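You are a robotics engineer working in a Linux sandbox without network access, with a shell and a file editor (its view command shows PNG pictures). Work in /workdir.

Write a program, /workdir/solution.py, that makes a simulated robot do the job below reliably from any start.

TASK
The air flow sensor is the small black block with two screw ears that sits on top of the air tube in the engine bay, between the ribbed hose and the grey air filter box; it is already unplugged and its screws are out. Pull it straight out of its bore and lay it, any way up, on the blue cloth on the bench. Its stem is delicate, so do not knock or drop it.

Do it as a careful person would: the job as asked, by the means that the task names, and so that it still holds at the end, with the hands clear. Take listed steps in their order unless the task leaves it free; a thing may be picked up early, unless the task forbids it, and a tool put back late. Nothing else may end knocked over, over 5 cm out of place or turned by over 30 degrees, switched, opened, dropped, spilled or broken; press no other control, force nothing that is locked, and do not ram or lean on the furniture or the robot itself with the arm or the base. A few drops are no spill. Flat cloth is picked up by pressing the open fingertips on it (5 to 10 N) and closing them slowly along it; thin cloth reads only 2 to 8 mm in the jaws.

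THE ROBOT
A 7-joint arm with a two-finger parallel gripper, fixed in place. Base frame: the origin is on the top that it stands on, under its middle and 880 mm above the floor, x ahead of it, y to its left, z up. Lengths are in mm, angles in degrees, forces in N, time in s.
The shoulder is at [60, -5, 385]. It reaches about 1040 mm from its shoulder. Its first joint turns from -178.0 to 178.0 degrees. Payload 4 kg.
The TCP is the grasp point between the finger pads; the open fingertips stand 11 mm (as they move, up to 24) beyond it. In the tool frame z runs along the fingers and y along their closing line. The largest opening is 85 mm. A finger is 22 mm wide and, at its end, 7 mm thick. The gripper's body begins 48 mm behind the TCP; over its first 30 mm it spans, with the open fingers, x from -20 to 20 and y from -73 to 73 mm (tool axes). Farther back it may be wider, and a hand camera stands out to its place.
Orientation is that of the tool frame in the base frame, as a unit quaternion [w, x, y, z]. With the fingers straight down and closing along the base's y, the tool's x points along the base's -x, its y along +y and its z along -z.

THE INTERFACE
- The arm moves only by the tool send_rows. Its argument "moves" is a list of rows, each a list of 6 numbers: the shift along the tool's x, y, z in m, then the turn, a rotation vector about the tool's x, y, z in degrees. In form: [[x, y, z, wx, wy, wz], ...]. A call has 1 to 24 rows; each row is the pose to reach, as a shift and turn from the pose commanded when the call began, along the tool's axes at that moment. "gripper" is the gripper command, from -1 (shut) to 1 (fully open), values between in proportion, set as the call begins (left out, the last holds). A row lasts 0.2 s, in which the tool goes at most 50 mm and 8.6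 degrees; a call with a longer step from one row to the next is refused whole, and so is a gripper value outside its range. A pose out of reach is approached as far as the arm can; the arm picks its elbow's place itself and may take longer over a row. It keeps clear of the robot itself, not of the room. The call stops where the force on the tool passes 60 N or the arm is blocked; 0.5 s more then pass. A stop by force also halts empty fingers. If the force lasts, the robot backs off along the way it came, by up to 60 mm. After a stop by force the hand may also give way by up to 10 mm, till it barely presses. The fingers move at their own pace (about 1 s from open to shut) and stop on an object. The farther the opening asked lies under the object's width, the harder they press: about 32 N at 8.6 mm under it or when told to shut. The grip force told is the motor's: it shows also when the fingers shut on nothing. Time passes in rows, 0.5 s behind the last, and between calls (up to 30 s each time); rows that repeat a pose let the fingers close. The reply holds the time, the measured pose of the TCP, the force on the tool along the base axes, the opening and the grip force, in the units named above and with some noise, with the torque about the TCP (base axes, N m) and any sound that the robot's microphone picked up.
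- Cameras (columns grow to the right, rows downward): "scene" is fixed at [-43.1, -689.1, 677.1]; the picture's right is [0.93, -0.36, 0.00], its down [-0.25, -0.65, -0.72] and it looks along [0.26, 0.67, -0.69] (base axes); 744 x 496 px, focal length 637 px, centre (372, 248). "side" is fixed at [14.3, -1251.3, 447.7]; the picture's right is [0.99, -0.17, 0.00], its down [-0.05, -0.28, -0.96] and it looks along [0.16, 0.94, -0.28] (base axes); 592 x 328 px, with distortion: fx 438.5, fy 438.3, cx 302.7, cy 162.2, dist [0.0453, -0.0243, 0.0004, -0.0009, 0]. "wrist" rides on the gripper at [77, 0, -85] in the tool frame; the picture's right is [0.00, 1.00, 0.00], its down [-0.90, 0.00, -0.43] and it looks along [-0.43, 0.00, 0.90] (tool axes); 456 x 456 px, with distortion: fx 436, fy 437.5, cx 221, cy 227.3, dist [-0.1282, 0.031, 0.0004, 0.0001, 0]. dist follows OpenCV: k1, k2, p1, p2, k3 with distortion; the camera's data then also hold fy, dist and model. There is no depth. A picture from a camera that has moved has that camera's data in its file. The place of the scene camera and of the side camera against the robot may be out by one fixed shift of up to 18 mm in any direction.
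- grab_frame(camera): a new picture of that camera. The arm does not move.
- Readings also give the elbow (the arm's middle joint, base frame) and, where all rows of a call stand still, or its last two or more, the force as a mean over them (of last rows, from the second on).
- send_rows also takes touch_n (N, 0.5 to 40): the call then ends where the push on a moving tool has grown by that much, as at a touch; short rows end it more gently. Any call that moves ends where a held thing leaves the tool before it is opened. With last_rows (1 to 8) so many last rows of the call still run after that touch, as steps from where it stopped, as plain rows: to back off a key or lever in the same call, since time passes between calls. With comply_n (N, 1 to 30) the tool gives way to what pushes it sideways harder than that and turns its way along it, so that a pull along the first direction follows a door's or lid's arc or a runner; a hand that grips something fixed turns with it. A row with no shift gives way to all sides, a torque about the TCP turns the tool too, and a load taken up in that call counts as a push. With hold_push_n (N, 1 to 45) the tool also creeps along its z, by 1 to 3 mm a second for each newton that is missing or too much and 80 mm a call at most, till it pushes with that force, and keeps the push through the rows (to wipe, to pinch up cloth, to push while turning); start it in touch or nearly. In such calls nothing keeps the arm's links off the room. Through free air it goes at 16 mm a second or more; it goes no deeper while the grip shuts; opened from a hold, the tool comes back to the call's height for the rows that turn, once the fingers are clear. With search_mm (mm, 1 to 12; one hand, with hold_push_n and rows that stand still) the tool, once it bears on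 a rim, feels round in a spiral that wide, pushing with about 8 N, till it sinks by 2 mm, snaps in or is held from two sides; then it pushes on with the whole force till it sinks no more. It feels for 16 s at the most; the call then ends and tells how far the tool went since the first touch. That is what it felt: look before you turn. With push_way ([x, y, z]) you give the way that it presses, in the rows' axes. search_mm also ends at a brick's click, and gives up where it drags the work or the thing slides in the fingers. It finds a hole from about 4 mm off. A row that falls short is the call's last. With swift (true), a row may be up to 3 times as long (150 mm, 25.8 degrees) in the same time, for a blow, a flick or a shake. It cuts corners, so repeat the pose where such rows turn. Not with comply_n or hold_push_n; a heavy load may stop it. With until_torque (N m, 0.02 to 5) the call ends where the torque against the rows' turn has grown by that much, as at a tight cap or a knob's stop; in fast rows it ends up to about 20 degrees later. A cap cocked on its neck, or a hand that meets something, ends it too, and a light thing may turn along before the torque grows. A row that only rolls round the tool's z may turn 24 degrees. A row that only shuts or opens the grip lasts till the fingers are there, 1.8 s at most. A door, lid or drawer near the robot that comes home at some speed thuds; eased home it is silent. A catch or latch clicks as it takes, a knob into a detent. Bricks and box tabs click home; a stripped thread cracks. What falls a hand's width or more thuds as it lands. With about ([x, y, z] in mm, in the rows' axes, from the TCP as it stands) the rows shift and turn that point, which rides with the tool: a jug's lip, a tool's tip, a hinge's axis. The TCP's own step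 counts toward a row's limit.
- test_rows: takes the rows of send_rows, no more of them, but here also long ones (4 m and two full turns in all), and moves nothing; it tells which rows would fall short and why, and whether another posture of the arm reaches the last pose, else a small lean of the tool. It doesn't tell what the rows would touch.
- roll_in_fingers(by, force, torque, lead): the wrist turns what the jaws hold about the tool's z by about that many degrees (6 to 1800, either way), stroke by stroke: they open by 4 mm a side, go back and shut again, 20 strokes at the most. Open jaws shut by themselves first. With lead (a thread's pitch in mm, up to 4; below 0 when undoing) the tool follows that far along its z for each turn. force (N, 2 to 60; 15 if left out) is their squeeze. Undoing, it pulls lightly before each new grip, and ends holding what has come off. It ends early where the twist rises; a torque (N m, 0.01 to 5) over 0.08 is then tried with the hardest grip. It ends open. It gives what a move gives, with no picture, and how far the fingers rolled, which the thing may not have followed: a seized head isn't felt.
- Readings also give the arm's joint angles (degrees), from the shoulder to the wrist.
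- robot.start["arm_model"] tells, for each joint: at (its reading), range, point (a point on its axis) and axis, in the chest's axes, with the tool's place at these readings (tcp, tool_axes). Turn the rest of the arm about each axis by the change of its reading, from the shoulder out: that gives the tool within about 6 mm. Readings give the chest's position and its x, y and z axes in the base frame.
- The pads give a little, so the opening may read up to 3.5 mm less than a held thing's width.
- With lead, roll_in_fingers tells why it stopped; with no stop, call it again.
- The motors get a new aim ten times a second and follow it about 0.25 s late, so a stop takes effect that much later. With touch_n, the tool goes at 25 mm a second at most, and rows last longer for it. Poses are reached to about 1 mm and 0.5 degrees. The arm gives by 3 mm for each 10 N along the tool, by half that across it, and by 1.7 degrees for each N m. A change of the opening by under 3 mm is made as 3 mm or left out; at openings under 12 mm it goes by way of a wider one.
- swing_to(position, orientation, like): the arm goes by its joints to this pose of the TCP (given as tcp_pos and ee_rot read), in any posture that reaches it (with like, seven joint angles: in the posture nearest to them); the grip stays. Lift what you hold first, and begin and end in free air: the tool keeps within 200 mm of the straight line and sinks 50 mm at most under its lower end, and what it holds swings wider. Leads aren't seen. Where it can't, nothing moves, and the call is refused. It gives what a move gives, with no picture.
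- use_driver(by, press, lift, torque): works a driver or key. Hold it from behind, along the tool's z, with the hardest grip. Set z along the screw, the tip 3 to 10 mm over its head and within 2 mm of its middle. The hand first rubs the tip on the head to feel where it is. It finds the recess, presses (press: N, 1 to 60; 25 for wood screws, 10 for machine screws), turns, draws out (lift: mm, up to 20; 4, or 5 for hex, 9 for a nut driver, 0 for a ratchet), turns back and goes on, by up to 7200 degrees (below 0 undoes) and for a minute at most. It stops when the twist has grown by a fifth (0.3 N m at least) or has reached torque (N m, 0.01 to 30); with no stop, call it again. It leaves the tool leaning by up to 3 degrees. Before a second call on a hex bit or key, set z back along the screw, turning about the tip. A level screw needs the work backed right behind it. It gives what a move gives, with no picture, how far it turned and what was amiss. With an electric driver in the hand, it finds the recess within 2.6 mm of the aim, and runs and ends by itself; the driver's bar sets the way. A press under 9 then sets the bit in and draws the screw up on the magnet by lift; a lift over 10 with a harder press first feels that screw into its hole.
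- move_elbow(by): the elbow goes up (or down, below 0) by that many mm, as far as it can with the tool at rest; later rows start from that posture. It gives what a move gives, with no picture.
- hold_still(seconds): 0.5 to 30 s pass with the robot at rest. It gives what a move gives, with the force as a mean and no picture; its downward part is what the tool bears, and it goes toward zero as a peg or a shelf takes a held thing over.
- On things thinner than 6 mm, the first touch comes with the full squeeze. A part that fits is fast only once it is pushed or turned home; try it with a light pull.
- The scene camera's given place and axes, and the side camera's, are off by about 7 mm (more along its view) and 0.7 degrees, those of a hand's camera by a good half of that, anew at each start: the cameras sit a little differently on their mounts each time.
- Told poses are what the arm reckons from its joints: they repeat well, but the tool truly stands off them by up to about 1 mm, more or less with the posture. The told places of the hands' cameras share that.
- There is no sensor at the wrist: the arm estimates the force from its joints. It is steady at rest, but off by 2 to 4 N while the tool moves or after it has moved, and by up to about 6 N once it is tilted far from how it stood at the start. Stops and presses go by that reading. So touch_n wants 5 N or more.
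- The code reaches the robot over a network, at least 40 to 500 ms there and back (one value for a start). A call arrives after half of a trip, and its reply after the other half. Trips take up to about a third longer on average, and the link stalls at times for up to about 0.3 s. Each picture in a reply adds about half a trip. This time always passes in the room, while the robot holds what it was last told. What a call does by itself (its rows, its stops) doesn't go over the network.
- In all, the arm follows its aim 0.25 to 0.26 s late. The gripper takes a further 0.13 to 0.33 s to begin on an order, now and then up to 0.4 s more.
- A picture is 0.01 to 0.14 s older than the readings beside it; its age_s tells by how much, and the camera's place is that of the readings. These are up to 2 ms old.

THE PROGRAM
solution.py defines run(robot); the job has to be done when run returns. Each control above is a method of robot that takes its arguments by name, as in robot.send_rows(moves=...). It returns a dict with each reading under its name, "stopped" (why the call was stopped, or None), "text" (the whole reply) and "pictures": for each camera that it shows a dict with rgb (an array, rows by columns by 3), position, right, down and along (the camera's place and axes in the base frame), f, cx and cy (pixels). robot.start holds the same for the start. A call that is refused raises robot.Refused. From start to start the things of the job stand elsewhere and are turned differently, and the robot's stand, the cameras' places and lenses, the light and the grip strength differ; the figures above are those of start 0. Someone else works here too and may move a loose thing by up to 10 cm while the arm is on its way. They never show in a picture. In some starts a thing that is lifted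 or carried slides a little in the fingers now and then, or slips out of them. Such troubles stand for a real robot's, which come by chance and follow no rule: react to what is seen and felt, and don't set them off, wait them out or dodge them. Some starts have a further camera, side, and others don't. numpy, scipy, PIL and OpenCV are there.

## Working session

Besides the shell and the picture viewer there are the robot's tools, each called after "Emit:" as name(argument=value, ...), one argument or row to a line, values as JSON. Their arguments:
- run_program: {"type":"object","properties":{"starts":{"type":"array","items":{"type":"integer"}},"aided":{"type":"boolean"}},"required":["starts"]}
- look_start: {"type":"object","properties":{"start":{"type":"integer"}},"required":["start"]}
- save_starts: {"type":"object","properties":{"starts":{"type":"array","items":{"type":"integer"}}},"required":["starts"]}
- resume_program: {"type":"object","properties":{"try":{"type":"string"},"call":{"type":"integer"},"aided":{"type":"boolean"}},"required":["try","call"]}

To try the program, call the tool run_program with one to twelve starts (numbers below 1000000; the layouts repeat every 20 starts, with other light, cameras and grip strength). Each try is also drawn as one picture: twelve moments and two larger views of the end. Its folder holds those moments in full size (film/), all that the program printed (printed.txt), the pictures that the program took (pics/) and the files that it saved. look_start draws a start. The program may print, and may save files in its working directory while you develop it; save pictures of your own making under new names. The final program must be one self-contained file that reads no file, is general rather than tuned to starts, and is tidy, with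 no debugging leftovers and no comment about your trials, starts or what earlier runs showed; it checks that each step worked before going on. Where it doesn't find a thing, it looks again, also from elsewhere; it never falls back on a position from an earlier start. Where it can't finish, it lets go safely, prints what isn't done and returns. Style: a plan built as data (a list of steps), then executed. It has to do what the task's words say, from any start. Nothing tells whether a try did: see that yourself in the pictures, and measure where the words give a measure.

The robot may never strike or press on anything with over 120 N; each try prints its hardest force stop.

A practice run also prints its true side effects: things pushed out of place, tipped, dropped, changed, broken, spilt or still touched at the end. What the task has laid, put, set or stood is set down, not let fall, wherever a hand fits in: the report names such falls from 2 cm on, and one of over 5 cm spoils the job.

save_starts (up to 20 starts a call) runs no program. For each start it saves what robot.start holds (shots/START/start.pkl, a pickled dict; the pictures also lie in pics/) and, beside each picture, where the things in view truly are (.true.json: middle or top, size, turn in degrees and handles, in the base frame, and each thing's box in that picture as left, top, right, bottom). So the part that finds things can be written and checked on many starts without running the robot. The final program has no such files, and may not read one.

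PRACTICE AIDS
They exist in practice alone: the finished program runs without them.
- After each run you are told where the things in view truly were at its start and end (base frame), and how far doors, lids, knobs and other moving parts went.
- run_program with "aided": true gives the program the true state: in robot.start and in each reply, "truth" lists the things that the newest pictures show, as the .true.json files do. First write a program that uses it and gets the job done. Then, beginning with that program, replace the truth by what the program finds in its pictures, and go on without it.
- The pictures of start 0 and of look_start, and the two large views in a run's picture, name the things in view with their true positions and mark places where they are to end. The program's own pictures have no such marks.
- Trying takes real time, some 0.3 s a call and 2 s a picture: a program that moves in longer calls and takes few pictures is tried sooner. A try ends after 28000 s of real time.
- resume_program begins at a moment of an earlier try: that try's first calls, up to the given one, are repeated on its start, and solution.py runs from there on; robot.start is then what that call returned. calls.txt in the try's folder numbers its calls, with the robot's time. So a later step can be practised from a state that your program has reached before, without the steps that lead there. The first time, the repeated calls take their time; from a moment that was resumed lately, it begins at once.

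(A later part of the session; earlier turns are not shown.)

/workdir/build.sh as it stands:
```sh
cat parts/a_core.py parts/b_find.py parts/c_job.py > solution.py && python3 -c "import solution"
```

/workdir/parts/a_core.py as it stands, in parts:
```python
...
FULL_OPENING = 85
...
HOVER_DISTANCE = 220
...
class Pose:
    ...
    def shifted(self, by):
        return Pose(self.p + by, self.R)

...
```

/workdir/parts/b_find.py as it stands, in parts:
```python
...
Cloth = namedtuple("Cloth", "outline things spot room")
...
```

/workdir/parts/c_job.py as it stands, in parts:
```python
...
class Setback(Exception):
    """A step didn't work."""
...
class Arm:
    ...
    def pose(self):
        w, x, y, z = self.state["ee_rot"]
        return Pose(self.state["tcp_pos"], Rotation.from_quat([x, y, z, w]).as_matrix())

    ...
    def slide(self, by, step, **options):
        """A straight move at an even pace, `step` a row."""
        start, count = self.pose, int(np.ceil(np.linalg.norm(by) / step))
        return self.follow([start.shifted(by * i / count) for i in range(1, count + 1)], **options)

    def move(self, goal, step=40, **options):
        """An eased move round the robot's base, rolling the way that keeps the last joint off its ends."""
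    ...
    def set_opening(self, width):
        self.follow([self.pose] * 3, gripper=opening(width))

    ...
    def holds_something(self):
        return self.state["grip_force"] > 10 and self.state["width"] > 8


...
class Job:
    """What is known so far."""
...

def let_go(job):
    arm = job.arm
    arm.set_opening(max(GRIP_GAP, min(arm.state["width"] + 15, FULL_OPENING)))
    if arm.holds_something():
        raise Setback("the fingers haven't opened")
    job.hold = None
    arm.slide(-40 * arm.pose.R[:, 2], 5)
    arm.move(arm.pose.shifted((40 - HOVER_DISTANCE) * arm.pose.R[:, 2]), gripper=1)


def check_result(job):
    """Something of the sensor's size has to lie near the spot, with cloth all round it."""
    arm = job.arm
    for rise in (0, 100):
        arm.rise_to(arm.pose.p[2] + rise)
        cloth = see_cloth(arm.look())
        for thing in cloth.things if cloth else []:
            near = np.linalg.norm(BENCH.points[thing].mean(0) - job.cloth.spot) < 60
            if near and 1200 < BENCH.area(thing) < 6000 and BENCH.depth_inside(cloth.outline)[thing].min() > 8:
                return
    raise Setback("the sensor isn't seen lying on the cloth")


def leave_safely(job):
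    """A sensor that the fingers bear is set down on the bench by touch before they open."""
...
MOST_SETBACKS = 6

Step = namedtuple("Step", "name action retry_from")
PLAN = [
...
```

Emit:
run_program(
  starts=[7340,2023,120,129,2024,7357,136],
)

```text
start 7340: the program ran to its end; ended at 94 s after 37 calls; force stops 0; side effects: none; picture: runs/016_start7340/film.png
truly, at the start (base frame, mm): air flow sensor middle [509.0, -192.0, -61.0], turned -59.0 degrees; shop cloth middle [40.0, -260.0, 1.0], its own corners [[-69.0, -172.0, 1.0], [-48.0, -369.0, 1.0], [150.0, -349.0, 3.0], [129.0, -150.0, 1.0]], 100% lying open; spray button middle [625.0, -393.0, 138.0], slid to -0.0 (shut 0.0, open 3.0); cross-head screwdriver middle [219.0, -278.0, 13.0], turned -104.0 degrees; sensor cleaner can middle [625.0, -393.0, 37.0], turned -133.0 degrees; pliers middle [138.0, -555.0, 8.0], turned 80.0 degrees; fuse box lid middle [649.0, -388.0, -75.0], turned -90.0 degrees
truly, at the end (base frame, mm): air flow sensor middle [48.0, -249.0, 16.0], turned 144.0 degrees; shop cloth middle [40.0, -260.0, 1.0], its own corners [[-69.0, -171.0, 1.0], [-48.0, -369.0, 1.0], [150.0, -349.0, 3.0], [129.0, -150.0, 1.0]], 100% lying open; cross-head screwdriver middle [219.0, -278.0, 13.0], turned -104.0 degrees; cross-head screwdriver middle [-58.0, -623.0, 13.0], turned -82.0 degrees; torch middle [20.0, -635.0, 22.0], turned -78.0 degrees; pliers middle [138.0, -555.0, 8.0], turned 80.0 degrees
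truly, parts that move: spray button slides from 0 (shut) to 3 (open) mm: -0 at the start, -0 to -0 on the way, -0 at the end; plug latch turns from 0 (shut) to 9 (open) degrees: -0 at the start, -0 to -0 on the way, -0 at the end
The sensor lies on the cloth and the hand is clear.

start 2023: the program ran to its end; ended at 88 s after 39 calls; force stops 0; side effects: none; picture: runs/016_start2023/film.png
truly, at the start (base frame, mm): air flow sensor middle [509.0, -192.0, -61.0], turned -59.0 degrees; shop cloth middle [40.0, -260.0, 1.0], its own corners [[-69.0, -172.0, 1.0], [-48.0, -369.0, 1.0], [150.0, -349.0, 3.0], [129.0, -150.0, 1.0]], 100% lying open; cross-head screwdriver middle [219.0, -356.0, 13.0], turned -104.0 degrees; spray button middle [625.0, -393.0, 138.0], slid to -0.0 (shut 0.0, open 3.0); sensor cleaner can middle [625.0, -393.0, 37.0], turned -133.0 degrees; pliers middle [138.0, -633.0, 8.0], turned 80.0 degrees; fuse box lid middle [649.0, -388.0, -75.0], turned -90.0 degrees
truly, at the end (base frame, mm): air flow sensor middle [48.0, -263.0, 16.0], turned 144.0 degrees; shop cloth middle [40.0, -260.0, 1.0], its own corners [[-69.0, -171.0, 1.0], [-48.0, -369.0, 1.0], [150.0, -349.0, 3.0], [129.0, -150.0, 1.0]], 100% lying open; cross-head screwdriver middle [219.0, -356.0, 13.0], turned -104.0 degrees
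truly, parts that move: spray button slides from 0 (shut) to 3 (open) mm: -0 at the start, -0 to -0 on the way, -0 at the end; plug latch turns from 0 (shut) to 9 (open) degrees: -0 at the start, -0 to -0 on the way, -0 at the end
The sensor lies on the cloth and the hand is clear.

start 120: the program ran to its end; ended at 91 s after 37 calls; force stops 0; side effects: none; picture: runs/016_start120/film.png
truly, at the start (base frame, mm): air flow sensor middle [509.0, -192.0, -61.0], turned -59.0 degrees; shop cloth middle [40.0, -260.0, 1.0], its own corners [[-69.0, -172.0, 1.0], [-48.0, -369.0, 1.0], [150.0, -349.0, 3.0], [129.0, -150.0, 1.0]], 100% lying open; pliers middle [138.0, -555.0, 8.0], turned 80.0 degrees; cross-head screwdriver middle [219.0, -278.0, 13.0], turned -104.0 degrees; torch middle [20.0, -635.0, 22.0], turned -78.0 degrees; cross-head screwdriver middle [-58.0, -623.0, 13.0], turned -82.0 degrees
truly, at the end (base frame, mm): air flow sensor middle [60.0, -265.0, 16.0], turned 147.0 degrees; shop cloth middle [40.0, -260.0, 1.0], its own corners [[-68.0, -172.0, 1.0], [-47.0, -369.0, 1.0], [150.0, -348.0, 3.0], [128.0, -150.0, 1.0]], 100% lying open; cross-head screwdriver middle [-58.0, -623.0, 13.0], turned -82.0 degrees; cross-head screwdriver middle [219.0, -278.0, 13.0], turned -104.0 degrees; torch middle [20.0, -635.0, 22.0], turned -78.0 degrees; pliers middle [138.0, -555.0, 8.0], turned 80.0 degrees
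truly, parts that move: plug latch turns from 0 (shut) to 9 (open) degrees: -0 at the start, -0 to -0 on the way, -0 at the end; spray button slides from 0 (shut) to 3 (open) mm: -0 at the start, -0 to -0 on the way, -0 at the end
The sensor lies on the cloth and the hand is clear.

start 129: the program ran to its end; ended at 84 s after 35 calls; force stops 0; side effects: none; picture: runs/016_start129/film.png
truly, at the start (base frame, mm): air flow sensor middle [509.0, -192.0, -61.0], turned -59.0 degrees; shop cloth middle [40.0, -260.0, 1.0], its own corners [[-69.0, -172.0, 1.0], [-48.0, -369.0, 1.0], [150.0, -349.0, 3.0], [129.0, -150.0, 1.0]], 100% lying open; cross-head screwdriver middle [219.0, -357.0, 13.0], turned -104.0 degrees; pliers middle [138.0, -634.0, 8.0], turned 80.0 degrees; spray button middle [625.0, -393.0, 138.0], slid to -0.0 (shut 0.0, open 3.0); cross-head screw middle [210.0, -30.0, 23.0], turned -90.0 degrees
truly, at the end (base frame, mm): air flow sensor middle [45.0, -263.0, 16.0], turned 144.0 degrees; shop cloth middle [40.0, -260.0, 1.0], its own corners [[-69.0, -171.0, 1.0], [-48.0, -369.0, 1.0], [150.0, -349.0, 3.0], [129.0, -150.0, 1.0]], 100% lying open; cross-head screwdriver middle [219.0, -357.0, 13.0], turned -104.0 degrees
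truly, parts that move: spray button slides from 0 (shut) to 3 (open) mm: -0 at the start, -0 to -0 on the way, -0 at the end; plug latch turns from 0 (shut) to 9 (open) degrees: -0 at the start, -0 to -0 on the way, -0 at the end
The sensor lies on the cloth and the hand is clear.

start 2024: the program ran to its end; ended at 95 s after 35 calls; force stops 0; side effects: none; picture: runs/016_start2024/film.png
truly, at the start (base frame, mm): air flow sensor middle [509.0, -192.0, -61.0], turned -59.0 degrees; shop cloth middle [40.0, -260.0, 1.0], its own corners [[-69.0, -172.0, 1.0], [-48.0, -369.0, 1.0], [150.0, -349.0, 3.0], [129.0, -150.0, 1.0]], 100% lying open; spray button middle [625.0, -392.0, 138.0], slid to -0.0 (shut 0.0, open 3.0); plug latch middle [555.0, -126.0, -59.0], turned to -0.0 degrees (shut 0.0, open 9.0); sensor wiring plug middle [548.0, -130.0, -63.0], turned -79.0 degrees; sensor wire middle [587.0, -136.0, -81.0]; sensor wire middle [587.0, -137.0, -81.0]; sensor wire middle [588.0, -134.0, -81.0]; sensor cleaner can middle [625.0, -393.0, 37.0], turned -133.0 degrees
truly, at the end (base frame, mm): air flow sensor middle [48.0, -263.0, 16.0], turned 144.0 degrees; shop cloth middle [40.0, -260.0, 1.0], its own corners [[-68.0, -171.0, 1.0], [-47.0, -369.0, 1.0], [150.0, -349.0, 3.0], [129.0, -150.0, 1.0]], 100% lying open; cross-head screwdriver middle [-58.0, -577.0, 13.0], turned -82.0 degrees; torch middle [20.0, -589.0, 22.0], turned -78.0 degrees; cross-head screwdriver middle [219.0, -232.0, 13.0], turned -104.0 degrees; pliers middle [138.0, -509.0, 8.0], turned 80.0 degrees
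truly, parts that move: spray button slides from 0 (shut) to 3 (open) mm: -0 at the start, -0 to -0 on the way, -0 at the end; plug latch turns from 0 (shut) to 9 (open) degrees: -0 at the start, -0 to -0 on the way, -0 at the end
The sensor lies on the cloth and the hand is clear.

start 7357: the program ran to its end; ended at 101 s after 38 calls; force stops 0; side effects: none; picture: runs/016_start7357/film.png
truly, at the start (base frame, mm): air flow sensor middle [509.0, -192.0, -61.0], turned -59.0 degrees; shop cloth middle [40.0, -260.0, 1.0], its own corners [[-69.0, -172.0, 1.0], [-48.0, -369.0, 1.0], [150.0, -349.0, 3.0], [129.0, -150.0, 1.0]], 100% lying open; plug latch middle [555.0, -126.0, -59.0], turned to -0.0 degrees (shut 0.0, open 9.0); sensor wiring plug middle [548.0, -130.0, -63.0], turned -79.0 degrees; cross-head screw middle [210.0, -30.0, 23.0], turned -90.0 degrees; sensor wire middle [587.0, -137.0, -81.0]; sensor wire middle [587.0, -136.0, -81.0]; sensor wire middle [588.0, -135.0, -81.0]; steel parts dish middle [210.0, -10.0, 21.0], turned -90.0 degrees; sensor cleaner can middle [625.0, -393.0, 37.0], turned -133.0 degrees; cross-head screwdriver middle [219.0, -365.0, 13.0], turned -104.0 degrees; fuse box lid middle [649.0, -388.0, -75.0], turned -90.0 degrees
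truly, at the end (base frame, mm): air flow sensor middle [57.0, -262.0, 16.0], turned 148.0 degrees; shop cloth middle [40.0, -260.0, 1.0], its own corners [[-69.0, -171.0, 1.0], [-48.0, -369.0, 1.0], [150.0, -349.0, 3.0], [129.0, -150.0, 1.0]], 100% lying open; cross-head screwdriver middle [219.0, -365.0, 13.0], turned -104.0 degrees
truly, parts that move: plug latch turns from 0 (shut) to 9 (open) degrees: -0 at the start, -0 to -0 on the way, -0 at the end
The sensor lies on the cloth and the hand is clear.

start 136: the program ran to its end; ended at 92 s after 40 calls; force stops 0; side effects: none; picture: runs/016_start136/film.png
truly, at the start (base frame, mm): air flow sensor middle [509.0, -192.0, -61.0], turned -59.0 degrees; shop cloth middle [40.0, -260.0, 1.0], its own corners [[-69.0, -172.0, 1.0], [-48.0, -369.0, 1.0], [150.0, -349.0, 3.0], [129.0, -150.0, 1.0]], 100% lying open; cross-head screwdriver middle [219.0, -453.0, 13.0], turned -104.0 degrees; cross-head screw middle [210.0, -30.0, 23.0], turned -90.0 degrees; spray button middle [625.0, -393.0, 138.0], slid to -0.0 (shut 0.0, open 3.0); steel parts dish middle [210.0, -10.0, 21.0], turned -90.0 degrees; cross-head screw middle [210.0, 10.0, 23.0], turned -90.0 degrees; sensor cleaner can middle [625.0, -393.0, 37.0], turned -133.0 degrees
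truly, at the end (base frame, mm): air flow sensor middle [47.0, -266.0, 16.0], turned 143.0 degrees; shop cloth middle [40.0, -260.0, 1.0], its own corners [[-69.0, -172.0, 1.0], [-48.0, -369.0, 1.0], [150.0, -349.0, 3.0], [129.0, -150.0, 1.0]], 100% lying open
truly, parts that move: spray button slides from 0 (shut) to 3 (open) mm: -0 at the start, -0 to -0 on the way, -0 at the end; plug latch turns from 0 (shut) to 9 (open) degrees: -0 at the start, -0 to -0 on the way, -0 at the end
The sensor lies on the cloth and the hand is clear.
```

```bash
cd /workdir && python3 - <<'E'
s=open('parts/c_job.py').read()
a=s.index("def let_go");b=s.index("def check_result")
s=s[:a]+'''def let_go(job):
    """Opens a little, backs off along the fingers and only then opens wide."""
    arm = job.arm
    if arm.holds_something():
        arm.set_opening(min(arm.state["width"] + 17, FULL_OPENING))
    if arm.holds_something():
        raise Setback("the fingers haven't opened")
    job.hold = None
    arm.slide(-40 * arm.pose.R[:, 2], 5)
    arm.move(arm.pose.shifted((40 - HOVER_DISTANCE) * arm.pose.R[:, 2]), gripper=1)


'''+s[b:]
a=s.index("Step = namedtuple")
s=s[:a]+'''# Each step names where to go on from if it fails, and if the sensor leaves the fingers in it.
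Step = namedtuple("Step", "name action if_failed if_slipped", defaults=(None, None))
PLAN = [
    Step("find the cloth", find_cloth),
    Step("find the sensor", find_sensor),
    Step("measure how it sits", measure_sensor, find_sensor),
    Step("grip it", grip_sensor, find_sensor),
    Step("pull it out of its bore", pull_out, find_sensor, find_sensor),
    Step("lift it clear", lift_clear, lift_clear, find_sensor),
    Step("carry it to the cloth", carry_to_cloth, lift_clear, find_sensor),
    Step("bring it down", come_down, carry_to_cloth, let_go),
    Step("rest it on the cloth", touch_down, carry_to_cloth, let_go),
    Step("let go", let_go, let_go),
    Step("check that it lies on the cloth", check_result),
]


def run(robot):
    job, index, setbacks = Job(robot), 0, 0
    while index < len(PLAN):
        step = PLAN[index]
        try:
            step.action(job)
            index += 1
        except (Setback, robot.Refused) as trouble:
            print(f"Could not {step.name}: {trouble}.")
            setbacks += 1
            go_on_from = step.if_slipped if isinstance(trouble, Slipped) else step.if_failed
            if go_on_from is None or setbacks > MOST_SETBACKS:
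                with suppress(Setback, robot.Refused):
                    leave_safely(job)
                print("Not done:", "; ".join(left.name for left in PLAN[index:]) + ".")
                return
            index = [each.action for each in PLAN].index(go_on_from)
    print("The sensor lies on the cloth and the hand is clear.")
'''
open('parts/c_job.py','w').write(s)
E
cat > parts/z_faults.py <<'E'

_run=run
def run(robot):
    g=globals();x=robot.start["tcp_pos"][0]
    case=min({76:'cloth',64:'slip',464:'giveup',322:'sweep',353:'lowslip'}.items(),key=lambda k:abs(k[0]-x))[1]
    print('CASE',case)
    def hook(name,before,times=1):
        i=[s.action.__name__ for s in PLAN].index(name);f=PLAN[i].action;n=[0]
        def w(job):
            n[0]+=1
            if n[0]<=times: before(job)
            f(job)
        w.__name__=name
        for k,s in enumerate(PLAN): PLAN[k]=Step(*[w if v is f else v for v in s])
    def shift(job,dx,dy):
        c=job.cloth;r=lambda m:np.roll(m,(dy//3,dx//3),(0,1))
        job.cloth=Cloth(r(c.outline),[r(t) for t in c.things],c.spot+[dx,dy,0],c.room)
    if case=='cloth':
        hook('carry_to_cloth',lambda j:shift(j,-69,-69));hook('come_down',lambda j:shift(j,0,-60))
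    if case=='slip':
        def slip(j):
            j.arm.set_opening(57);j.arm.slide(30*j.sensor.R[:,2],5);j.arm.set_opening(0)
        hook('pull_out',slip)
    if case=='giveup':
        hook('carry_to_cloth',lambda j:g.update(see_cloth=lambda v:None))
    if case=='sweep':
        sc=see_cloth;n=[0]
        def late(v):
            n[0]+=1
            return sc(v) if n[0]>12 else None
        g.update(see_cloth=late,search_sensor=lambda v:None)
    if case=='lowslip':
        def slip(j):
            j.arm.set_opening(57);j.arm.slide(-50*j.arm.pose.R[:,2],5);j.arm.set_opening(0)
        hook('touch_down',slip)
    _run(robot)
E
cat parts/a_core.py parts/b_find.py parts/c_job.py parts/z_faults.py > solution.py
```

```text
(no output)
```

Emit:
run_program(
  starts=[1,2,3,4,5],
  aided=true,
)

```text
start 1: the program ran to its end; ended at 108 s after 40 calls; force stops 0; side effects: none; picture: runs/017_start1/film.png
truly, at the start (base frame, mm): air flow sensor middle [509.0, -192.0, -61.0], turned -59.0 degrees; shop cloth middle [40.0, -260.0, 1.0], its own corners [[-69.0, -172.0, 1.0], [-48.0, -369.0, 1.0], [150.0, -349.0, 3.0], [129.0, -150.0, 1.0]], 100% lying open; pliers middle [138.0, -527.0, 8.0], turned 80.0 degrees; torch middle [20.0, -607.0, 22.0], turned -78.0 degrees; cross-head screwdriver middle [-58.0, -595.0, 13.0], turned -82.0 degrees; cross-head screwdriver middle [219.0, -250.0, 13.0], turned -104.0 degrees
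truly, at the end (base frame, mm): air flow sensor middle [49.0, -326.0, 16.0], turned 146.0 degrees; shop cloth middle [40.0, -260.0, 1.0], its own corners [[-69.0, -172.0, 1.0], [-48.0, -369.0, 1.0], [150.0, -349.0, 3.0], [129.0, -150.0, 1.0]], 100% lying open; cross-head screwdriver middle [-58.0, -595.0, 13.0], turned -82.0 degrees; torch middle [20.0, -607.0, 22.0], turned -78.0 degrees; pliers middle [138.0, -527.0, 8.0], turned 80.0 degrees; cross-head screwdriver middle [219.0, -250.0, 13.0], turned -104.0 degrees
truly, parts that move: spray button slides from 0 (shut) to 3 (open) mm: -0 at the start, -0 to -0 on the way, -0 at the end; plug latch turns from 0 (shut) to 9 (open) degrees: -0 at the start, -0 to -0 on the way, -0 at the end
CASE cloth
The sensor lies on the cloth and the hand is clear.

start 2: the program ran to its end; ended at 162 s after 64 calls; force stops 0; side effects: none; picture: runs/017_start2/film.png
truly, at the start (base frame, mm): air flow sensor middle [509.0, -192.0, -61.0], turned -59.0 degrees; shop cloth middle [40.0, -260.0, 1.0], its own corners [[-69.0, -172.0, 1.0], [-48.0, -369.0, 1.0], [150.0, -349.0, 3.0], [129.0, -150.0, 1.0]], 100% lying open; cross-head screwdriver middle [219.0, -436.0, 13.0], turned -104.0 degrees; pliers middle [138.0, -713.0, 8.0], turned 80.0 degrees; torch middle [20.0, -793.0, 22.0], turned -78.0 degrees; spray can cap middle [250.0, -800.0, 25.0], turned -90.0 degrees
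truly, at the end (base frame, mm): air flow sensor middle [48.0, -262.0, 16.0], turned 144.0 degrees; shop cloth middle [40.0, -260.0, 1.0], its own corners [[-69.0, -172.0, 1.0], [-48.0, -369.0, 1.0], [150.0, -349.0, 3.0], [129.0, -150.0, 1.0]], 100% lying open; cross-head screwdriver middle [219.0, -436.0, 13.0], turned -104.0 degrees
truly, parts that move: spray button slides from 0 (shut) to 3 (open) mm: -0 at the start, -0 to -0 on the way, -0 at the end; plug latch turns from 0 (shut) to 9 (open) degrees: -0 at the start, -0 to -0 on the way, -0 at the end
CASE slip
Could not pull it out of its bore: the sensor has slipped out of the fingers.
The sensor lies on the cloth and the hand is clear.

start 3: the program ran to its end; ended at 233 s after 151 calls; force stops 0; side effects: none; picture: runs/017_start3/film.png
truly, at the start (base frame, mm): air flow sensor middle [509.0, -192.0, -61.0], turned -59.0 degrees; shop cloth middle [40.0, -260.0, 1.0], its own corners [[-69.0, -172.0, 1.0], [-48.0, -369.0, 1.0], [150.0, -349.0, 3.0], [129.0, -150.0, 1.0]], 100% lying open; plug latch middle [555.0, -126.0, -59.0], turned to -0.0 degrees (shut 0.0, open 9.0); cross-head screw middle [210.0, 10.0, 23.0], turned -90.0 degrees; sensor wiring plug middle [548.0, -130.0, -63.0], turned -79.0 degrees; cross-head screw middle [210.0, -30.0, 23.0], turned -90.0 degrees; steel parts dish middle [210.0, -10.0, 21.0], turned -90.0 degrees; sensor wire middle [588.0, -135.0, -81.0]; sensor wire middle [587.0, -136.0, -81.0]; sensor wire middle [587.0, -137.0, -81.0]; oil filler cap middle [675.0, 170.0, -30.0], turned -90.0 degrees; spray button middle [625.0, -393.0, 138.0], slid to -0.0 (shut 0.0, open 3.0)
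truly, at the end (base frame, mm): air flow sensor middle [54.0, -275.0, 16.0], turned 146.0 degrees; shop cloth middle [40.0, -260.0, 1.0], its own corners [[-69.0, -172.0, 1.0], [-48.0, -369.0, 1.0], [150.0, -349.0, 3.0], [129.0, -150.0, 1.0]], 100% lying open; cross-head screwdriver middle [219.0, -356.0, 13.0], turned -104.0 degrees
truly, parts that move: plug latch turns from 0 (shut) to 9 (open) degrees: -0 at the start, -0 to -0 on the way, -0 at the end; spray button slides from 0 (shut) to 3 (open) mm: -0 at the start, -0 to -0 on the way, -0 at the end
CASE giveup
Could not carry it to the cloth: no clear spot on the cloth is to be seen.
Could not carry it to the cloth: no clear spot on the cloth is to be seen.
Could not carry it to the cloth: no clear spot on the cloth is to be seen.
Could not carry it to the cloth: no clear spot on the cloth is to be seen.
Could not carry it to the cloth: no clear spot on the cloth is to be seen.
Could not carry it to the cloth: no clear spot on the cloth is to be seen.
Could not carry it to the cloth: no clear spot on the cloth is to be seen.
Not done: carry it to the cloth; bring it down; rest it on the cloth; let go; check that it lies on the cloth.

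start 4: the program ran to its end; ended at 18 s after 17 calls; force stops 0; side effects: none; picture: runs/017_start4/film.png
truly, at the start (base frame, mm): air flow sensor middle [509.0, -192.0, -61.0], turned -59.0 degrees; shop cloth middle [40.0, -260.0, 1.0], its own corners [[-69.0, -172.0, 1.0], [-48.0, -369.0, 1.0], [150.0, -349.0, 3.0], [129.0, -150.0, 1.0]], 100% lying open; pliers middle [138.0, -509.0, 8.0], turned 80.0 degrees; cross-head screwdriver middle [219.0, -232.0, 13.0], turned -104.0 degrees; spray button middle [625.0, -393.0, 138.0], slid to -0.0 (shut 0.0, open 3.0); sensor cleaner can middle [625.0, -393.0, 37.0], turned -133.0 degrees; torch middle [20.0, -589.0, 22.0], turned -78.0 degrees; spray can cap middle [250.0, -800.0, 25.0], turned -90.0 degrees
truly, at the end (base frame, mm): air flow sensor middle [509.0, -192.0, -61.0], turned -59.0 degrees; shop cloth middle [40.0, -260.0, 1.0], its own corners [[-69.0, -172.0, 1.0], [-48.0, -369.0, 1.0], [150.0, -349.0, 3.0], [129.0, -150.0, 1.0]], 100% lying open; code reader plug middle [243.0, 370.0, 11.0], turned -90.0 degrees; code reader cord middle [71.0, 324.0, 4.0]; fault code reader middle [23.0, 200.0, 12.0], turned -90.0 degrees; steel parts dish middle [210.0, -10.0, 21.0], turned -90.0 degrees
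truly, parts that move: spray button slides from 0 (shut) to 3 (open) mm: -0 at the start, -0 to -0 on the way, -0 at the end; plug latch turns from 0 (shut) to 9 (open) degrees: -0 at the start, -0 to -0 on the way, -0 at the end
CASE sweep
Could not find the cloth: no blue cloth is to be seen.
Not done: find the cloth; find the sensor; measure how it sits; grip it; pull it out of its bore; lift it clear; carry it to the cloth; bring it down; rest it on the cloth; let go; check that it lies on the cloth.

start 5: the program ran to its end; ended at 108 s after 41 calls; force stops 0; side effects: none; picture: runs/017_start5/film.png
truly, at the start (base frame, mm): air flow sensor middle [509.0, -192.0, -61.0], turned -59.0 degrees; shop cloth middle [40.0, -260.0, 1.0], its own corners [[-69.0, -172.0, 1.0], [-48.0, -369.0, 1.0], [150.0, -349.0, 3.0], [129.0, -150.0, 1.0]], 100% lying open; cross-head screwdriver middle [219.0, -282.0, 13.0], turned -104.0 degrees; spray button middle [625.0, -393.0, 138.0], slid to -0.0 (shut 0.0, open 3.0); sensor cleaner can middle [625.0, -393.0, 37.0], turned -133.0 degrees; pliers middle [138.0, -559.0, 8.0], turned 80.0 degrees; fuse box lid middle [649.0, -388.0, -75.0], turned -90.0 degrees; cross-head screw middle [210.0, -30.0, 23.0], turned -90.0 degrees; sensor wiring plug middle [548.0, -130.0, -63.0], turned -79.0 degrees
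truly, at the end (base frame, mm): air flow sensor middle [46.0, -261.0, 16.0], turned 146.0 degrees; shop cloth middle [39.0, -259.0, 1.0], its own corners [[-69.0, -170.0, 1.0], [-49.0, -368.0, 1.0], [148.0, -348.0, 3.0], [128.0, -150.0, 1.0]], 100% lying open; cross-head screwdriver middle [-58.0, -627.0, 13.0], turned -82.0 degrees; torch middle [20.0, -639.0, 22.0], turned -78.0 degrees; cross-head screwdriver middle [219.0, -282.0, 13.0], turned -104.0 degrees
truly, parts that move: spray button slides from 0 (shut) to 3 (open) mm: -0 at the start, -0 to -0 on the way, -0 at the end; plug latch turns from 0 (shut) to 9 (open) degrees: -0 at the start, -0 to -0 on the way, -0 at the end
CASE lowslip
Could not rest it on the cloth: the sensor has slipped out of the fingers.
The sensor lies on the cloth and the hand is clear.
```

```bash
cd /workdir && sh build.sh
```

```text
(no output)
```

```bash
cd /workdir && ls && cat build.sh && wc -l parts/* && cat parts/a_core.py
```

```text
ba.py
build.sh
cat.py
data.py
dev2.py
dev_head.py
geo.py
kin.py
ld.py
mont.py
ortho.py
parts
pics
runs
shots
show.py
solution.py
start0
sweep.py
t1.py
t10.py
t11.py
t12.py
t13.py
t14.py
t15.py
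t16.py
t2.py
t3.py
t4.py
t5.py
t6.py
t7.py
t8.py
t9.py
cat parts/a_core.py parts/b_find.py parts/c_job.py > solution.py && python3 -c "import solution"
  259 parts/a_core.py
  170 parts/b_find.py
  398 parts/c_job.py
  355 parts/c_job_v1.py
   35 parts/cues.py
  227 parts/vision.py
   36 parts/z_faults.py
 1480 total
"""Pulls the air flow sensor out of its bore and lays it on its side on the blue cloth.

Lengths are in mm, angles in degrees and forces in N; the bench top is at z = 0.
"""
from collections import namedtuple
from contextlib import suppress
from functools import lru_cache
from itertools import compress

import cv2
import numpy as np
from scipy.optimize import least_squares
from scipy.spatial.distance import cdist
from scipy.spatial.transform import Rotation

UP = np.array([0.0, 0.0, 1.0])

# The sensor in its own frame: origin on the labelled top, x along the lettering,
# y away from the socket, z out of the bore.
TOP_OUTLINE = [(-20.5, 8), (-13, 15.3), (-8, 16.6), (8.5, 16.2), (11, 13.8),
               (14, -12.3), (-14.5, -11.8), (-17.2, -9.7)]
TOP_DISCS = [((5.4, 9.8), 2.7), ((-5.5, 11.3), 1.1)]
TOP_LETTERS = [("MF 42", (-11.9, 6.3), (4.6, 1.7)), ("204817-5520", (-14.3, -0.7), (8.7, -4.0))]
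PAINT_OUTLINE = [(-1.2, -5.6), (1.2, -6.2), (2.3, -9.5), (-0.8, -7.8)]
PAINT = np.array([0.45, -7.4, 0.0])
TOP_MARKS = np.array([PAINT, [5.4, 9.8, 0], [-5.5, 11.3, 0], [-11, 1, 0], [6, -2, 0]])
EAR_HOLES = np.array([[-19.8, 19.7, -9.6], [19.5, -10.1, -9.6]])
HOLE_RADIUS = 2.15
EAR_OUTLINES = [[(-4, 18), (-17.6, 24.5), (-22, 24.5), (-24.9, 21.1), (-24.1, 16.7)],
                [(17.5, -15), (22.1, -14.7), (24.7, -11.2), (23.7, -6.8), (15, 4)]]
SENSOR_MIDDLE = np.array([-3.0, 3.0, -25.0])
STEM_LENGTH = 46
# It lies steadily on one ear, a corner of the socket and the end of the stem.
REST_DOWN = np.array([-0.939, -0.205, -0.277])
REST_HEIGHT = 24.3

# The pads take the back of the head and the end of the socket, leaning away from the filter box.
GRIP_TIPS = np.array([3.0, -3.7, -12.0])
GRIP_LEAN = 15
GRIP_WIDTH = 40
GRIP_GAP = 57

FULL_OPENING = 85
TIPS_BEYOND_TCP = 22.7
CAMERA_PLACE = np.array([77.0, 0.0, -85.0])
CAMERA_PITCH = 25.5
FIRST_JOINT = np.array([60.0, 0.0, 0.0])
ELBOW_UP = [45, 0, 75, 15, 80, -145]    # joints 2 to 7 for looking down

BAY_LEVEL = -50
TRAVEL_HEIGHT = 248
CARRY_HEIGHT = 135
HOVER_DISTANCE = 220
LAY_HEADING = 105       # of the fingers, from the line that runs out from the base to the cloth
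CLEAR_RADIUS = 45       # of cloth round the place where the sensor is laid


# ---------------------------------------------------------------- geometry

def unit(v):
    return np.asarray(v, float) / np.linalg.norm(v)


def turn(axis, degrees):
    return Rotation.from_euler(axis, degrees, degrees=True).as_matrix()


def spin(rotvec):
    return Rotation.from_rotvec(rotvec, degrees=True).as_matrix()


def rotvec(R):
    return Rotation.from_matrix(R).as_rotvec(degrees=True)


def wrapped(degrees):
    return (degrees + 180) % 360 - 180


def polar(points):
    """Radius and azimuth about the arm's first joint."""
    d = points - FIRST_JOINT
    return np.hypot(d[..., 0], d[..., 1]), np.degrees(np.arctan2(d[..., 1], d[..., 0]))


def place(radius, azimuth, height):
    return FIRST_JOINT + turn("z", azimuth) @ [radius, 0, height]


class Pose:
    """A place p and axes R (as columns)."""

    def __init__(self, p, R):
        self.p, self.R = np.asarray(p, float), np.asarray(R, float)

    def __matmul__(self, other):
        return Pose(self.p + self.R @ other.p, self.R @ other.R)

    def inverse(self):
        return Pose(-self.R.T @ self.p, self.R.T)

    def points(self, local):
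        return np.asarray(local, float) @ self.R.T + self.p

    def shifted(self, by):
        return Pose(self.p + by, self.R)

    def nudged(self, x):
        """Shifted by x[:3] and turned by the rotation vector x[3:], in its own axes."""
        return self @ Pose(x[:3], spin(x[3:]))


class View:
    """A picture with its camera; `mount` corrects the camera's told pose."""

    def __init__(self, picture, mount=np.zeros(6)):
        self.rgb = picture["rgb"]
        axes = np.array([picture["right"], picture["down"], picture["along"]], float).T
        self.told = Pose(picture["position"], Rotation.from_matrix(axes).as_matrix())
        self.pose = self.told.nudged(mount)
        self.f = np.array([picture["f"], picture.get("fy", picture["f"])], float)
        self.centre = np.array([picture["cx"], picture["cy"]], float)
        self.dist = np.array(picture.get("dist", np.zeros(5)), float)

    def project(self, points, pose=None):
        pose = pose or self.pose
        q = (points - pose.p) @ pose.R
        depth = np.maximum(q[..., 2], 1.0)
        x, y = np.clip(q[..., 0] / depth, -1.2, 1.2), np.clip(q[..., 1] / depth, -1.2, 1.2)
        k1, k2, p1, p2, k3 = self.dist
        r = x * x + y * y
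        gain = 1 + r * (k1 + r * (k2 + r * k3))
        bent = [x * gain + 2 * p1 * x * y + p2 * (r + 2 * x * x),
                y * gain + 2 * p2 * x * y + p1 * (r + 2 * y * y)]
        return np.stack(bent, -1) * self.f + self.centre

    def ray(self, pixel):
        bent = ((np.asarray(pixel, float) - self.centre) / self.f).reshape(1, 1, 2)
        return self.pose.R @ unit([*cv2.undistortPoints(bent, np.eye(3), self.dist).ravel(), 1])

    def log_colour(self):
        return np.log(self.rgb.astype(np.float32) + 12)


# ---------------------------------------------------------------- pictures

def blur(image, sigma):
    return cv2.GaussianBlur(image, (0, 0), sigma)


def sample(image, pixels):
    """Bilinear values of a one-channel image at (column, row) places."""
    limit = np.array(image.shape[::-1]) - 1.001
    pixels = np.clip(pixels, 0, limit)
    whole = pixels.astype(int)
    u, v = whole[..., 0], whole[..., 1]
    a, b = pixels[..., 0] - u, pixels[..., 1] - v
    return ((image[v, u] * (1 - a) + image[v, u + 1] * a) * (1 - b)
            + (image[v + 1, u] * (1 - a) + image[v + 1, u + 1] * a) * b)


def peaks(image, spacing, count, floor):
    """The strongest local maxima as (column, row)."""
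    top = cv2.dilate(image, np.ones((spacing, spacing), np.uint8))
    rows, columns = np.nonzero((image == top) & (image > floor))
    order = np.argsort(-image[rows, columns])[:count]
    return np.c_[columns, rows][order].astype(float)


class Patch:
    """Points on the sensor and the brightness expected there.
    With `widest`, only bright marks up to that wide count, so that a shadow's edge doesn't."""

    def __init__(self, points, expected, widest=None):
        self.points, self.plane = points, np.linalg.qr(np.c_[np.ones(len(points)), points[:, :2]])[0]
        near = cdist(points, points) <= (widest or 0) / 2
        nearest = np.argsort(~near, axis=1)[:, :near.sum(1).max()]
        own = np.arange(len(points))[:, None]
        self.neighbours = widest and np.where(near[own, nearest], nearest, own).T
        self.expected = self.standardise(expected)

    def standardise(self, values):
        """Brightness (one row a point) without its background, mean and slope, scaled to unit length."""
        if self.neighbours is not None:
            values = values - values[self.neighbours].min(0)[self.neighbours].max(0)
        values = values - self.plane @ (self.plane.T @ values)
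        return values / (np.linalg.norm(values, axis=0) + 1e-6)


class SensorPattern:
    """The marks on the sensor's top and its ear holes, as patches of expected brightness."""
    SCALE, HALF = 10, 25

    def __init__(self, softness):
        size = 2 * self.HALF * self.SCALE
        self.top = np.zeros((size, size), np.float32)
        cv2.fillPoly(self.top, [self.pixels(TOP_OUTLINE)], 1)
        marks = np.zeros_like(self.top)
        for centre, radius in TOP_DISCS:
            cv2.circle(marks, self.pixels(centre).tolist(), round(radius * self.SCALE), 1, -1)
        for text, first, last in TOP_LETTERS:
            ink = np.zeros((100, 700), np.uint8)
            cv2.putText(ink, text, (10, 80), cv2.FONT_HERSHEY_SIMPLEX, 2, 255, 6)
            x, y, w, h = cv2.boundingRect(ink)
            (left, upper), (right, lower) = self.pixels([first, last])
            marks[upper:lower, left:right] = cv2.resize(ink[y:y + h, x:x + w], (right - left, lower - upper)) / 300
        cv2.fillPoly(marks, [self.pixels(PAINT_OUTLINE)], 2)
        marks = blur(marks, softness * self.SCALE)

        step = 1.2 * softness
        line = np.arange(-self.HALF + 1, self.HALF - 1, step)
        grid = np.stack(np.meshgrid(line, line, [0.0]), -1).reshape(-1, 3)
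        inset = cv2.distanceTransform(self.top.astype(np.uint8), cv2.DIST_L2, 5) / self.SCALE
        face = grid[sample(inset, self.pixels(grid[:, :2])) > 1.5 + softness]
        self.patches = [Patch(face, sample(marks, self.pixels(face[:, :2])), 9)]
        radius = np.linalg.norm(grid, axis=1)
        near = radius < 4.2
        self.patches += [Patch(hole + grid[near], np.tanh((radius[near] - HOLE_RADIUS) / (1.3 * softness)))
                         for hole in EAR_HOLES]

    def pixels(self, xy):
        return np.round((np.asarray(xy) * [1, -1] + self.HALF) * self.SCALE).astype(np.int32)

    def holes_in_sight(self, eye):
        """Which ear holes the head doesn't hide from an eye given in the sensor's frame."""
        level = EAR_HOLES + (eye - EAR_HOLES) * (-EAR_HOLES[:, 2:] / (eye[2] - EAR_HOLES[:, 2:]))
        outline = np.float32(TOP_OUTLINE)
        return [cv2.pointPolygonTest(outline, xy.tolist(), True) < -3 for xy in level[:, :2]]


sensor_pattern = lru_cache(None)(SensorPattern)


def outline_pieces():
    """The edges of the sensor's top and ears, as the two ends of short pieces."""
    lines = [[(*xy, 0) for xy in TOP_OUTLINE + TOP_OUTLINE[:1]]]
    lines += [[(*xy, hole[2]) for xy in outline] for outline, hole in zip(EAR_OUTLINES, EAR_HOLES)]
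    chains = [np.linspace(a, b, int(np.linalg.norm(np.subtract(a, b)) / 2.5) + 2)
              for line in lines for a, b in zip(line, line[1:])]
    return np.concatenate([[chain[:-1], chain[1:]] for chain in chains], 1)


def edge_ways(grey):
    """The cosine and sine of twice the direction of the edge at each pixel; near zero where there is none."""
    dy, dx = np.gradient(blur(grey, 0.8))
    strength = blur(dx * dx + dy * dy, 1.2) + 0.01 ** 2
    return blur(dy * dy - dx * dx, 1.2) / strength, blur(-2 * dx * dy, 1.2) / strength


def paint_spots(view, distance, count):
    """Yellow spots on an even ground that may be the dab of paint on the sensor's top, seen from about that far."""
    per_mm = view.f[0] / distance
    yellow = blur(view.rgb @ np.float32([0.5, 0.8, -1]), 0.9 * per_mm)
    radius = round(4 * per_mm)
    ring = cv2.circle(np.zeros((2 * radius + 1,) * 2, np.uint8), (radius, radius), radius, 1)
    most, least = cv2.dilate(yellow, ring), cv2.erode(yellow, ring)
    return peaks(yellow - most - 0.3 * (most - least), 2 * radius + 1, count, 0)
```

```bash
cd /workdir && cat parts/b_find.py
```

```text
Sighting = namedtuple("Sighting", "view likeness pose points")


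def best_sighting(sightings, least):
    return max((s for s in sightings if s.likeness > least), key=lambda s: s.likeness, default=None)


def fit_pattern(view, pose, slack):
    """Refines the sensor's pose on one picture; slack says how far each of its six numbers may be off."""
    pixel_mm = np.linalg.norm(pose.p - view.pose.p) / view.f[0]
    grey = view.log_colour().mean(2)
    start, x, slack = pose.shifted(pose.R @ PAINT), np.zeros(6), np.array(slack, float)
    for softness in (2.2, 0.9):
        pattern = sensor_pattern(max(0.3, round(pixel_mm * np.hypot(softness, 0.8), 1)))
        image = blur(grey, softness)
        shown = pattern.holes_in_sight(start.nudged(x).inverse().points(view.pose.p) + PAINT)
        patches = list(compress(pattern.patches, [True, *shown]))

        def misfits(x):
            at = start.nudged(x)
            return [patch.standardise(sample(image, view.project(at.points(patch.points - PAINT)))) - patch.expected
                    for patch in patches]

        def cost(x):
            top, *holes = misfits(x)
            return np.concatenate([top, *(hole / 2 for hole in holes), 0.08 * x / slack])

        x = least_squares(cost, x, x_scale=np.minimum(slack, 10), max_nfev=25, ftol=1e-4).x
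    top, *holes = [1 - misfit @ misfit / 2 for misfit in misfits(x)]
    seen = [hole for hole, likeness in zip(EAR_HOLES[shown], holes) if likeness > 0.75]
    pose = start.nudged(x)
    return Sighting(view, top, pose.shifted(-pose.R @ PAINT), np.array([*TOP_MARKS, *seen]))


def search_sensor(view):
    """Tries the sensor's marks, holes and outline, at any heading, slope and height,
    round each yellow spot of a picture from above; None if nothing is much like it."""
    slopes = [np.eye(3)] + [spin(turn("z", way) @ [20, 0, 0]) for way in range(0, 360, 60)]
    turns = np.array([slope @ turn("z", heading) for slope in slopes for heading in range(0, 360, 6)])
    height, grey = view.pose.p[2] - BAY_LEVEL, view.log_colour().mean(2)
    patches, image, (cosine, sine) = sensor_pattern(1.7).patches, blur(grey, 1.7), edge_ways(grey)
    pieces, *turned = [np.einsum("hij,...j->...hi", turns, points - PAINT)
                       for points in [outline_pieces(), *(patch.points for patch in patches)]]

    def best_at(paint):
        top, *holes = [patch.expected @ patch.standardise(sample(image, view.project(paint + offsets)))
                       for patch, offsets in zip(patches, turned)]
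        a, b = view.project(paint + pieces)
        way = 2 * np.arctan2((b - a)[..., 1], (b - a)[..., 0])
        outline = (np.cos(way) * sample(cosine, (a + b) / 2) + np.sin(way) * sample(sine, (a + b) / 2)).mean(0)
        scores = 0.26 * top + 0.11 * sum(holes) + 0.52 * outline
        R = turns[scores.argmax()]
        return Sighting(view, scores.max(), Pose(paint - R @ PAINT, R), TOP_MARKS)

    rays = [view.ray(spot) for spot in paint_spots(view, height, 12)]
    guess = best_sighting([best_at(view.pose.p + ray * height / -ray[2] * 1.08 ** step)
                           for ray in rays for step in range(-4, 4)], 0.52)
    if guess is None:
        return None
    return best_sighting([fit_pattern(view, guess.pose, (10, 10, 30, 20, 20, 10))], 0.85) or guess


def agree(one, other):
    """Whether two sightings, from different places, show the sensor in the same pose."""
    change = one.pose.inverse() @ other.pose
    apart = np.linalg.norm(one.view.pose.p - other.view.pose.p) > 40
    return apart and np.linalg.norm(change.p) < 50 and np.linalg.norm(rotvec(change.R)) < 30


def track_sensor(view, guesses, within, slack, least=0.66):
    """The sensor in a picture, given guesses at its pose that may be `within` that far off."""
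    sightings = []
    spots = paint_spots(view, np.linalg.norm(guesses[0].p - view.pose.p), 10)
    for guess in guesses:
        paint = guess.points(PAINT) - view.pose.p
        shifts = [view.ray(spot) * np.linalg.norm(paint) - paint for spot in spots]
        shifts = [shift for shift in shifts if np.linalg.norm(shift) < within][:2] or [np.zeros(3)]
        sightings += [fit_pattern(view, guess.shifted(shift), slack) for shift in shifts]
    return best_sighting(sightings, least)


def combine(sightings):
    """The sensor's pose and the hand camera's mounting error that explain all sightings, and the misfit in pixels.
    Each posture may be a little off; the pose is given as the last one tells it."""
    first = sightings[0].pose
    pixels = [s.view.project(s.pose.points(s.points)) for s in sightings]

    def misfit(x):
        pose, mount, shifts = first.nudged(x[:6]), x[6:12], x[12:].reshape(-1, 3)
        return np.concatenate([(s.view.project(pose.points(s.points), s.view.told.shifted(shift).nudged(mount)) - seen).ravel()
                               for s, seen, shift in zip(sightings, pixels, shifts)])

    x = least_squares(lambda x: np.r_[misfit(x) / 0.3, x[6:9] / 5, x[9:12] / 0.5, x[12:] / 0.4],
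                      np.zeros(12 + 3 * len(sightings))).x
    return first.nudged(x[:6]).shifted(-x[-3:]), x[6:12], np.sqrt(np.mean(misfit(x) ** 2))


class Ground:
    """A level grid of places, on which pictures are laid out flat."""

    def __init__(self, level, cell):
        line = np.arange(-850, 850, cell)
        self.cell = cell
        self.points = np.stack(np.meshgrid(line, line, [level]), -1)[:, :, 0] + FIRST_JOINT
        self.radius, self.azimuth = polar(self.points)

    def flatten(self, view, image):
        """The image on the grid, and which cells the picture covers."""
        pixels = view.project(self.points).astype(np.float32)
        covered = np.all((pixels > 1) & (pixels < np.array(image.shape[1::-1]) - 2), -1)
        covered &= (self.points - view.pose.p) @ view.pose.R[:, 2] > 50
        return cv2.remap(image, pixels, None, cv2.INTER_LINEAR, borderMode=cv2.BORDER_REPLICATE), covered

    def area(self, mask):
        return mask.sum() * self.cell ** 2

    def depth_inside(self, mask):
        return cv2.distanceTransform(mask.astype(np.uint8), cv2.DIST_L2, 5) * self.cell

    def regions(self, mask, least_area):
        _, labels, stats, _ = cv2.connectedComponentsWithStats(mask.astype(np.uint8))
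        return [labels == i for i in range(1, len(stats)) if stats[i, cv2.CC_STAT_AREA] * self.cell ** 2 > least_area]


def ribbed_places(view, count):
    """Where a picture shows a row of dark ribs, as the air hose has, ahead of the robot; the clearest first."""
    ground = Ground(BAY_LEVEL, 2.0)
    grey, covered = ground.flatten(view, view.log_colour().mean(2))
    detail = blur(grey, 0.6) - blur(grey, 3)
    detail /= np.sqrt(blur(detail ** 2, 3) + 0.03 ** 2)
    ribs = np.zeros_like(grey)
    for heading in range(0, 180, 12):
        along = (ground.points @ turn("z", heading)[:, 0]).astype(np.float32)
        for pitch in (10, 11.5, 13.3):
            phase = 2 * np.pi / pitch * along
            ribs = np.maximum(ribs, np.hypot(blur(detail * np.cos(phase), 8), blur(detail * np.sin(phase), 8)))
    ribs *= covered & (blur(grey, 8) < np.log(140))
    ribs *= (ground.radius > 250) & (ground.radius < 700) & (abs(ground.azimuth) < 60)
    return [ground.points[int(row), int(column)] for column, row in peaks(ribs, 101, count, 0.1)]


BENCH = Ground(1.0, 3.0)
Cloth = namedtuple("Cloth", "outline things spot room")


def blue_cells(view):
    """The cells of the bench that show blue, in shade or washed out by sun, their brightness, and the cells in view."""
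    colour, covered = BENCH.flatten(view, blur(view.log_colour(), 1))
    blueness, brightness = colour[..., 2] - colour[..., 0], np.exp(colour[..., 2]) - 12
    blue = (blueness > 0.3) & (blueness < 1.05) & (brightness > 60) | (blueness > 0.12) & (brightness > 240)
    return blue & covered & (BENCH.radius < 750), brightness, covered


def see_cloth(view):
    """The cloth's outline, what lies on it or hides it, and a clear spot near its middle; None if there is none."""
    blue, brightness, _ = blue_cells(view)
    regions = BENCH.regions(BENCH.depth_inside(blue) > BENCH.cell, 6000)
    light = [region for region in regions if np.percentile(brightness[region], 60) > 125]
    region = max(light, key=lambda r: BENCH.depth_inside(r).max(), default=None)
    if region is None:
        return None
    hull = cv2.convexHull(cv2.findNonZero(region.astype(np.uint8)))
    outline = cv2.fillConvexPoly(np.zeros(region.shape, np.uint8), hull, 1) > 0
    things = BENCH.regions(BENCH.depth_inside(outline & ~region) > BENCH.cell, 500)
    room = BENCH.depth_inside(outline & ~np.any(things, 0))
    roomy = BENCH.points[room >= min(CLEAR_RADIUS, room.max())]
    spot = roomy[np.linalg.norm(roomy - BENCH.points[outline].mean(0), axis=1).argmin()]
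    return Cloth(outline, things, spot, room.max()) if room.max() > 30 else None
```

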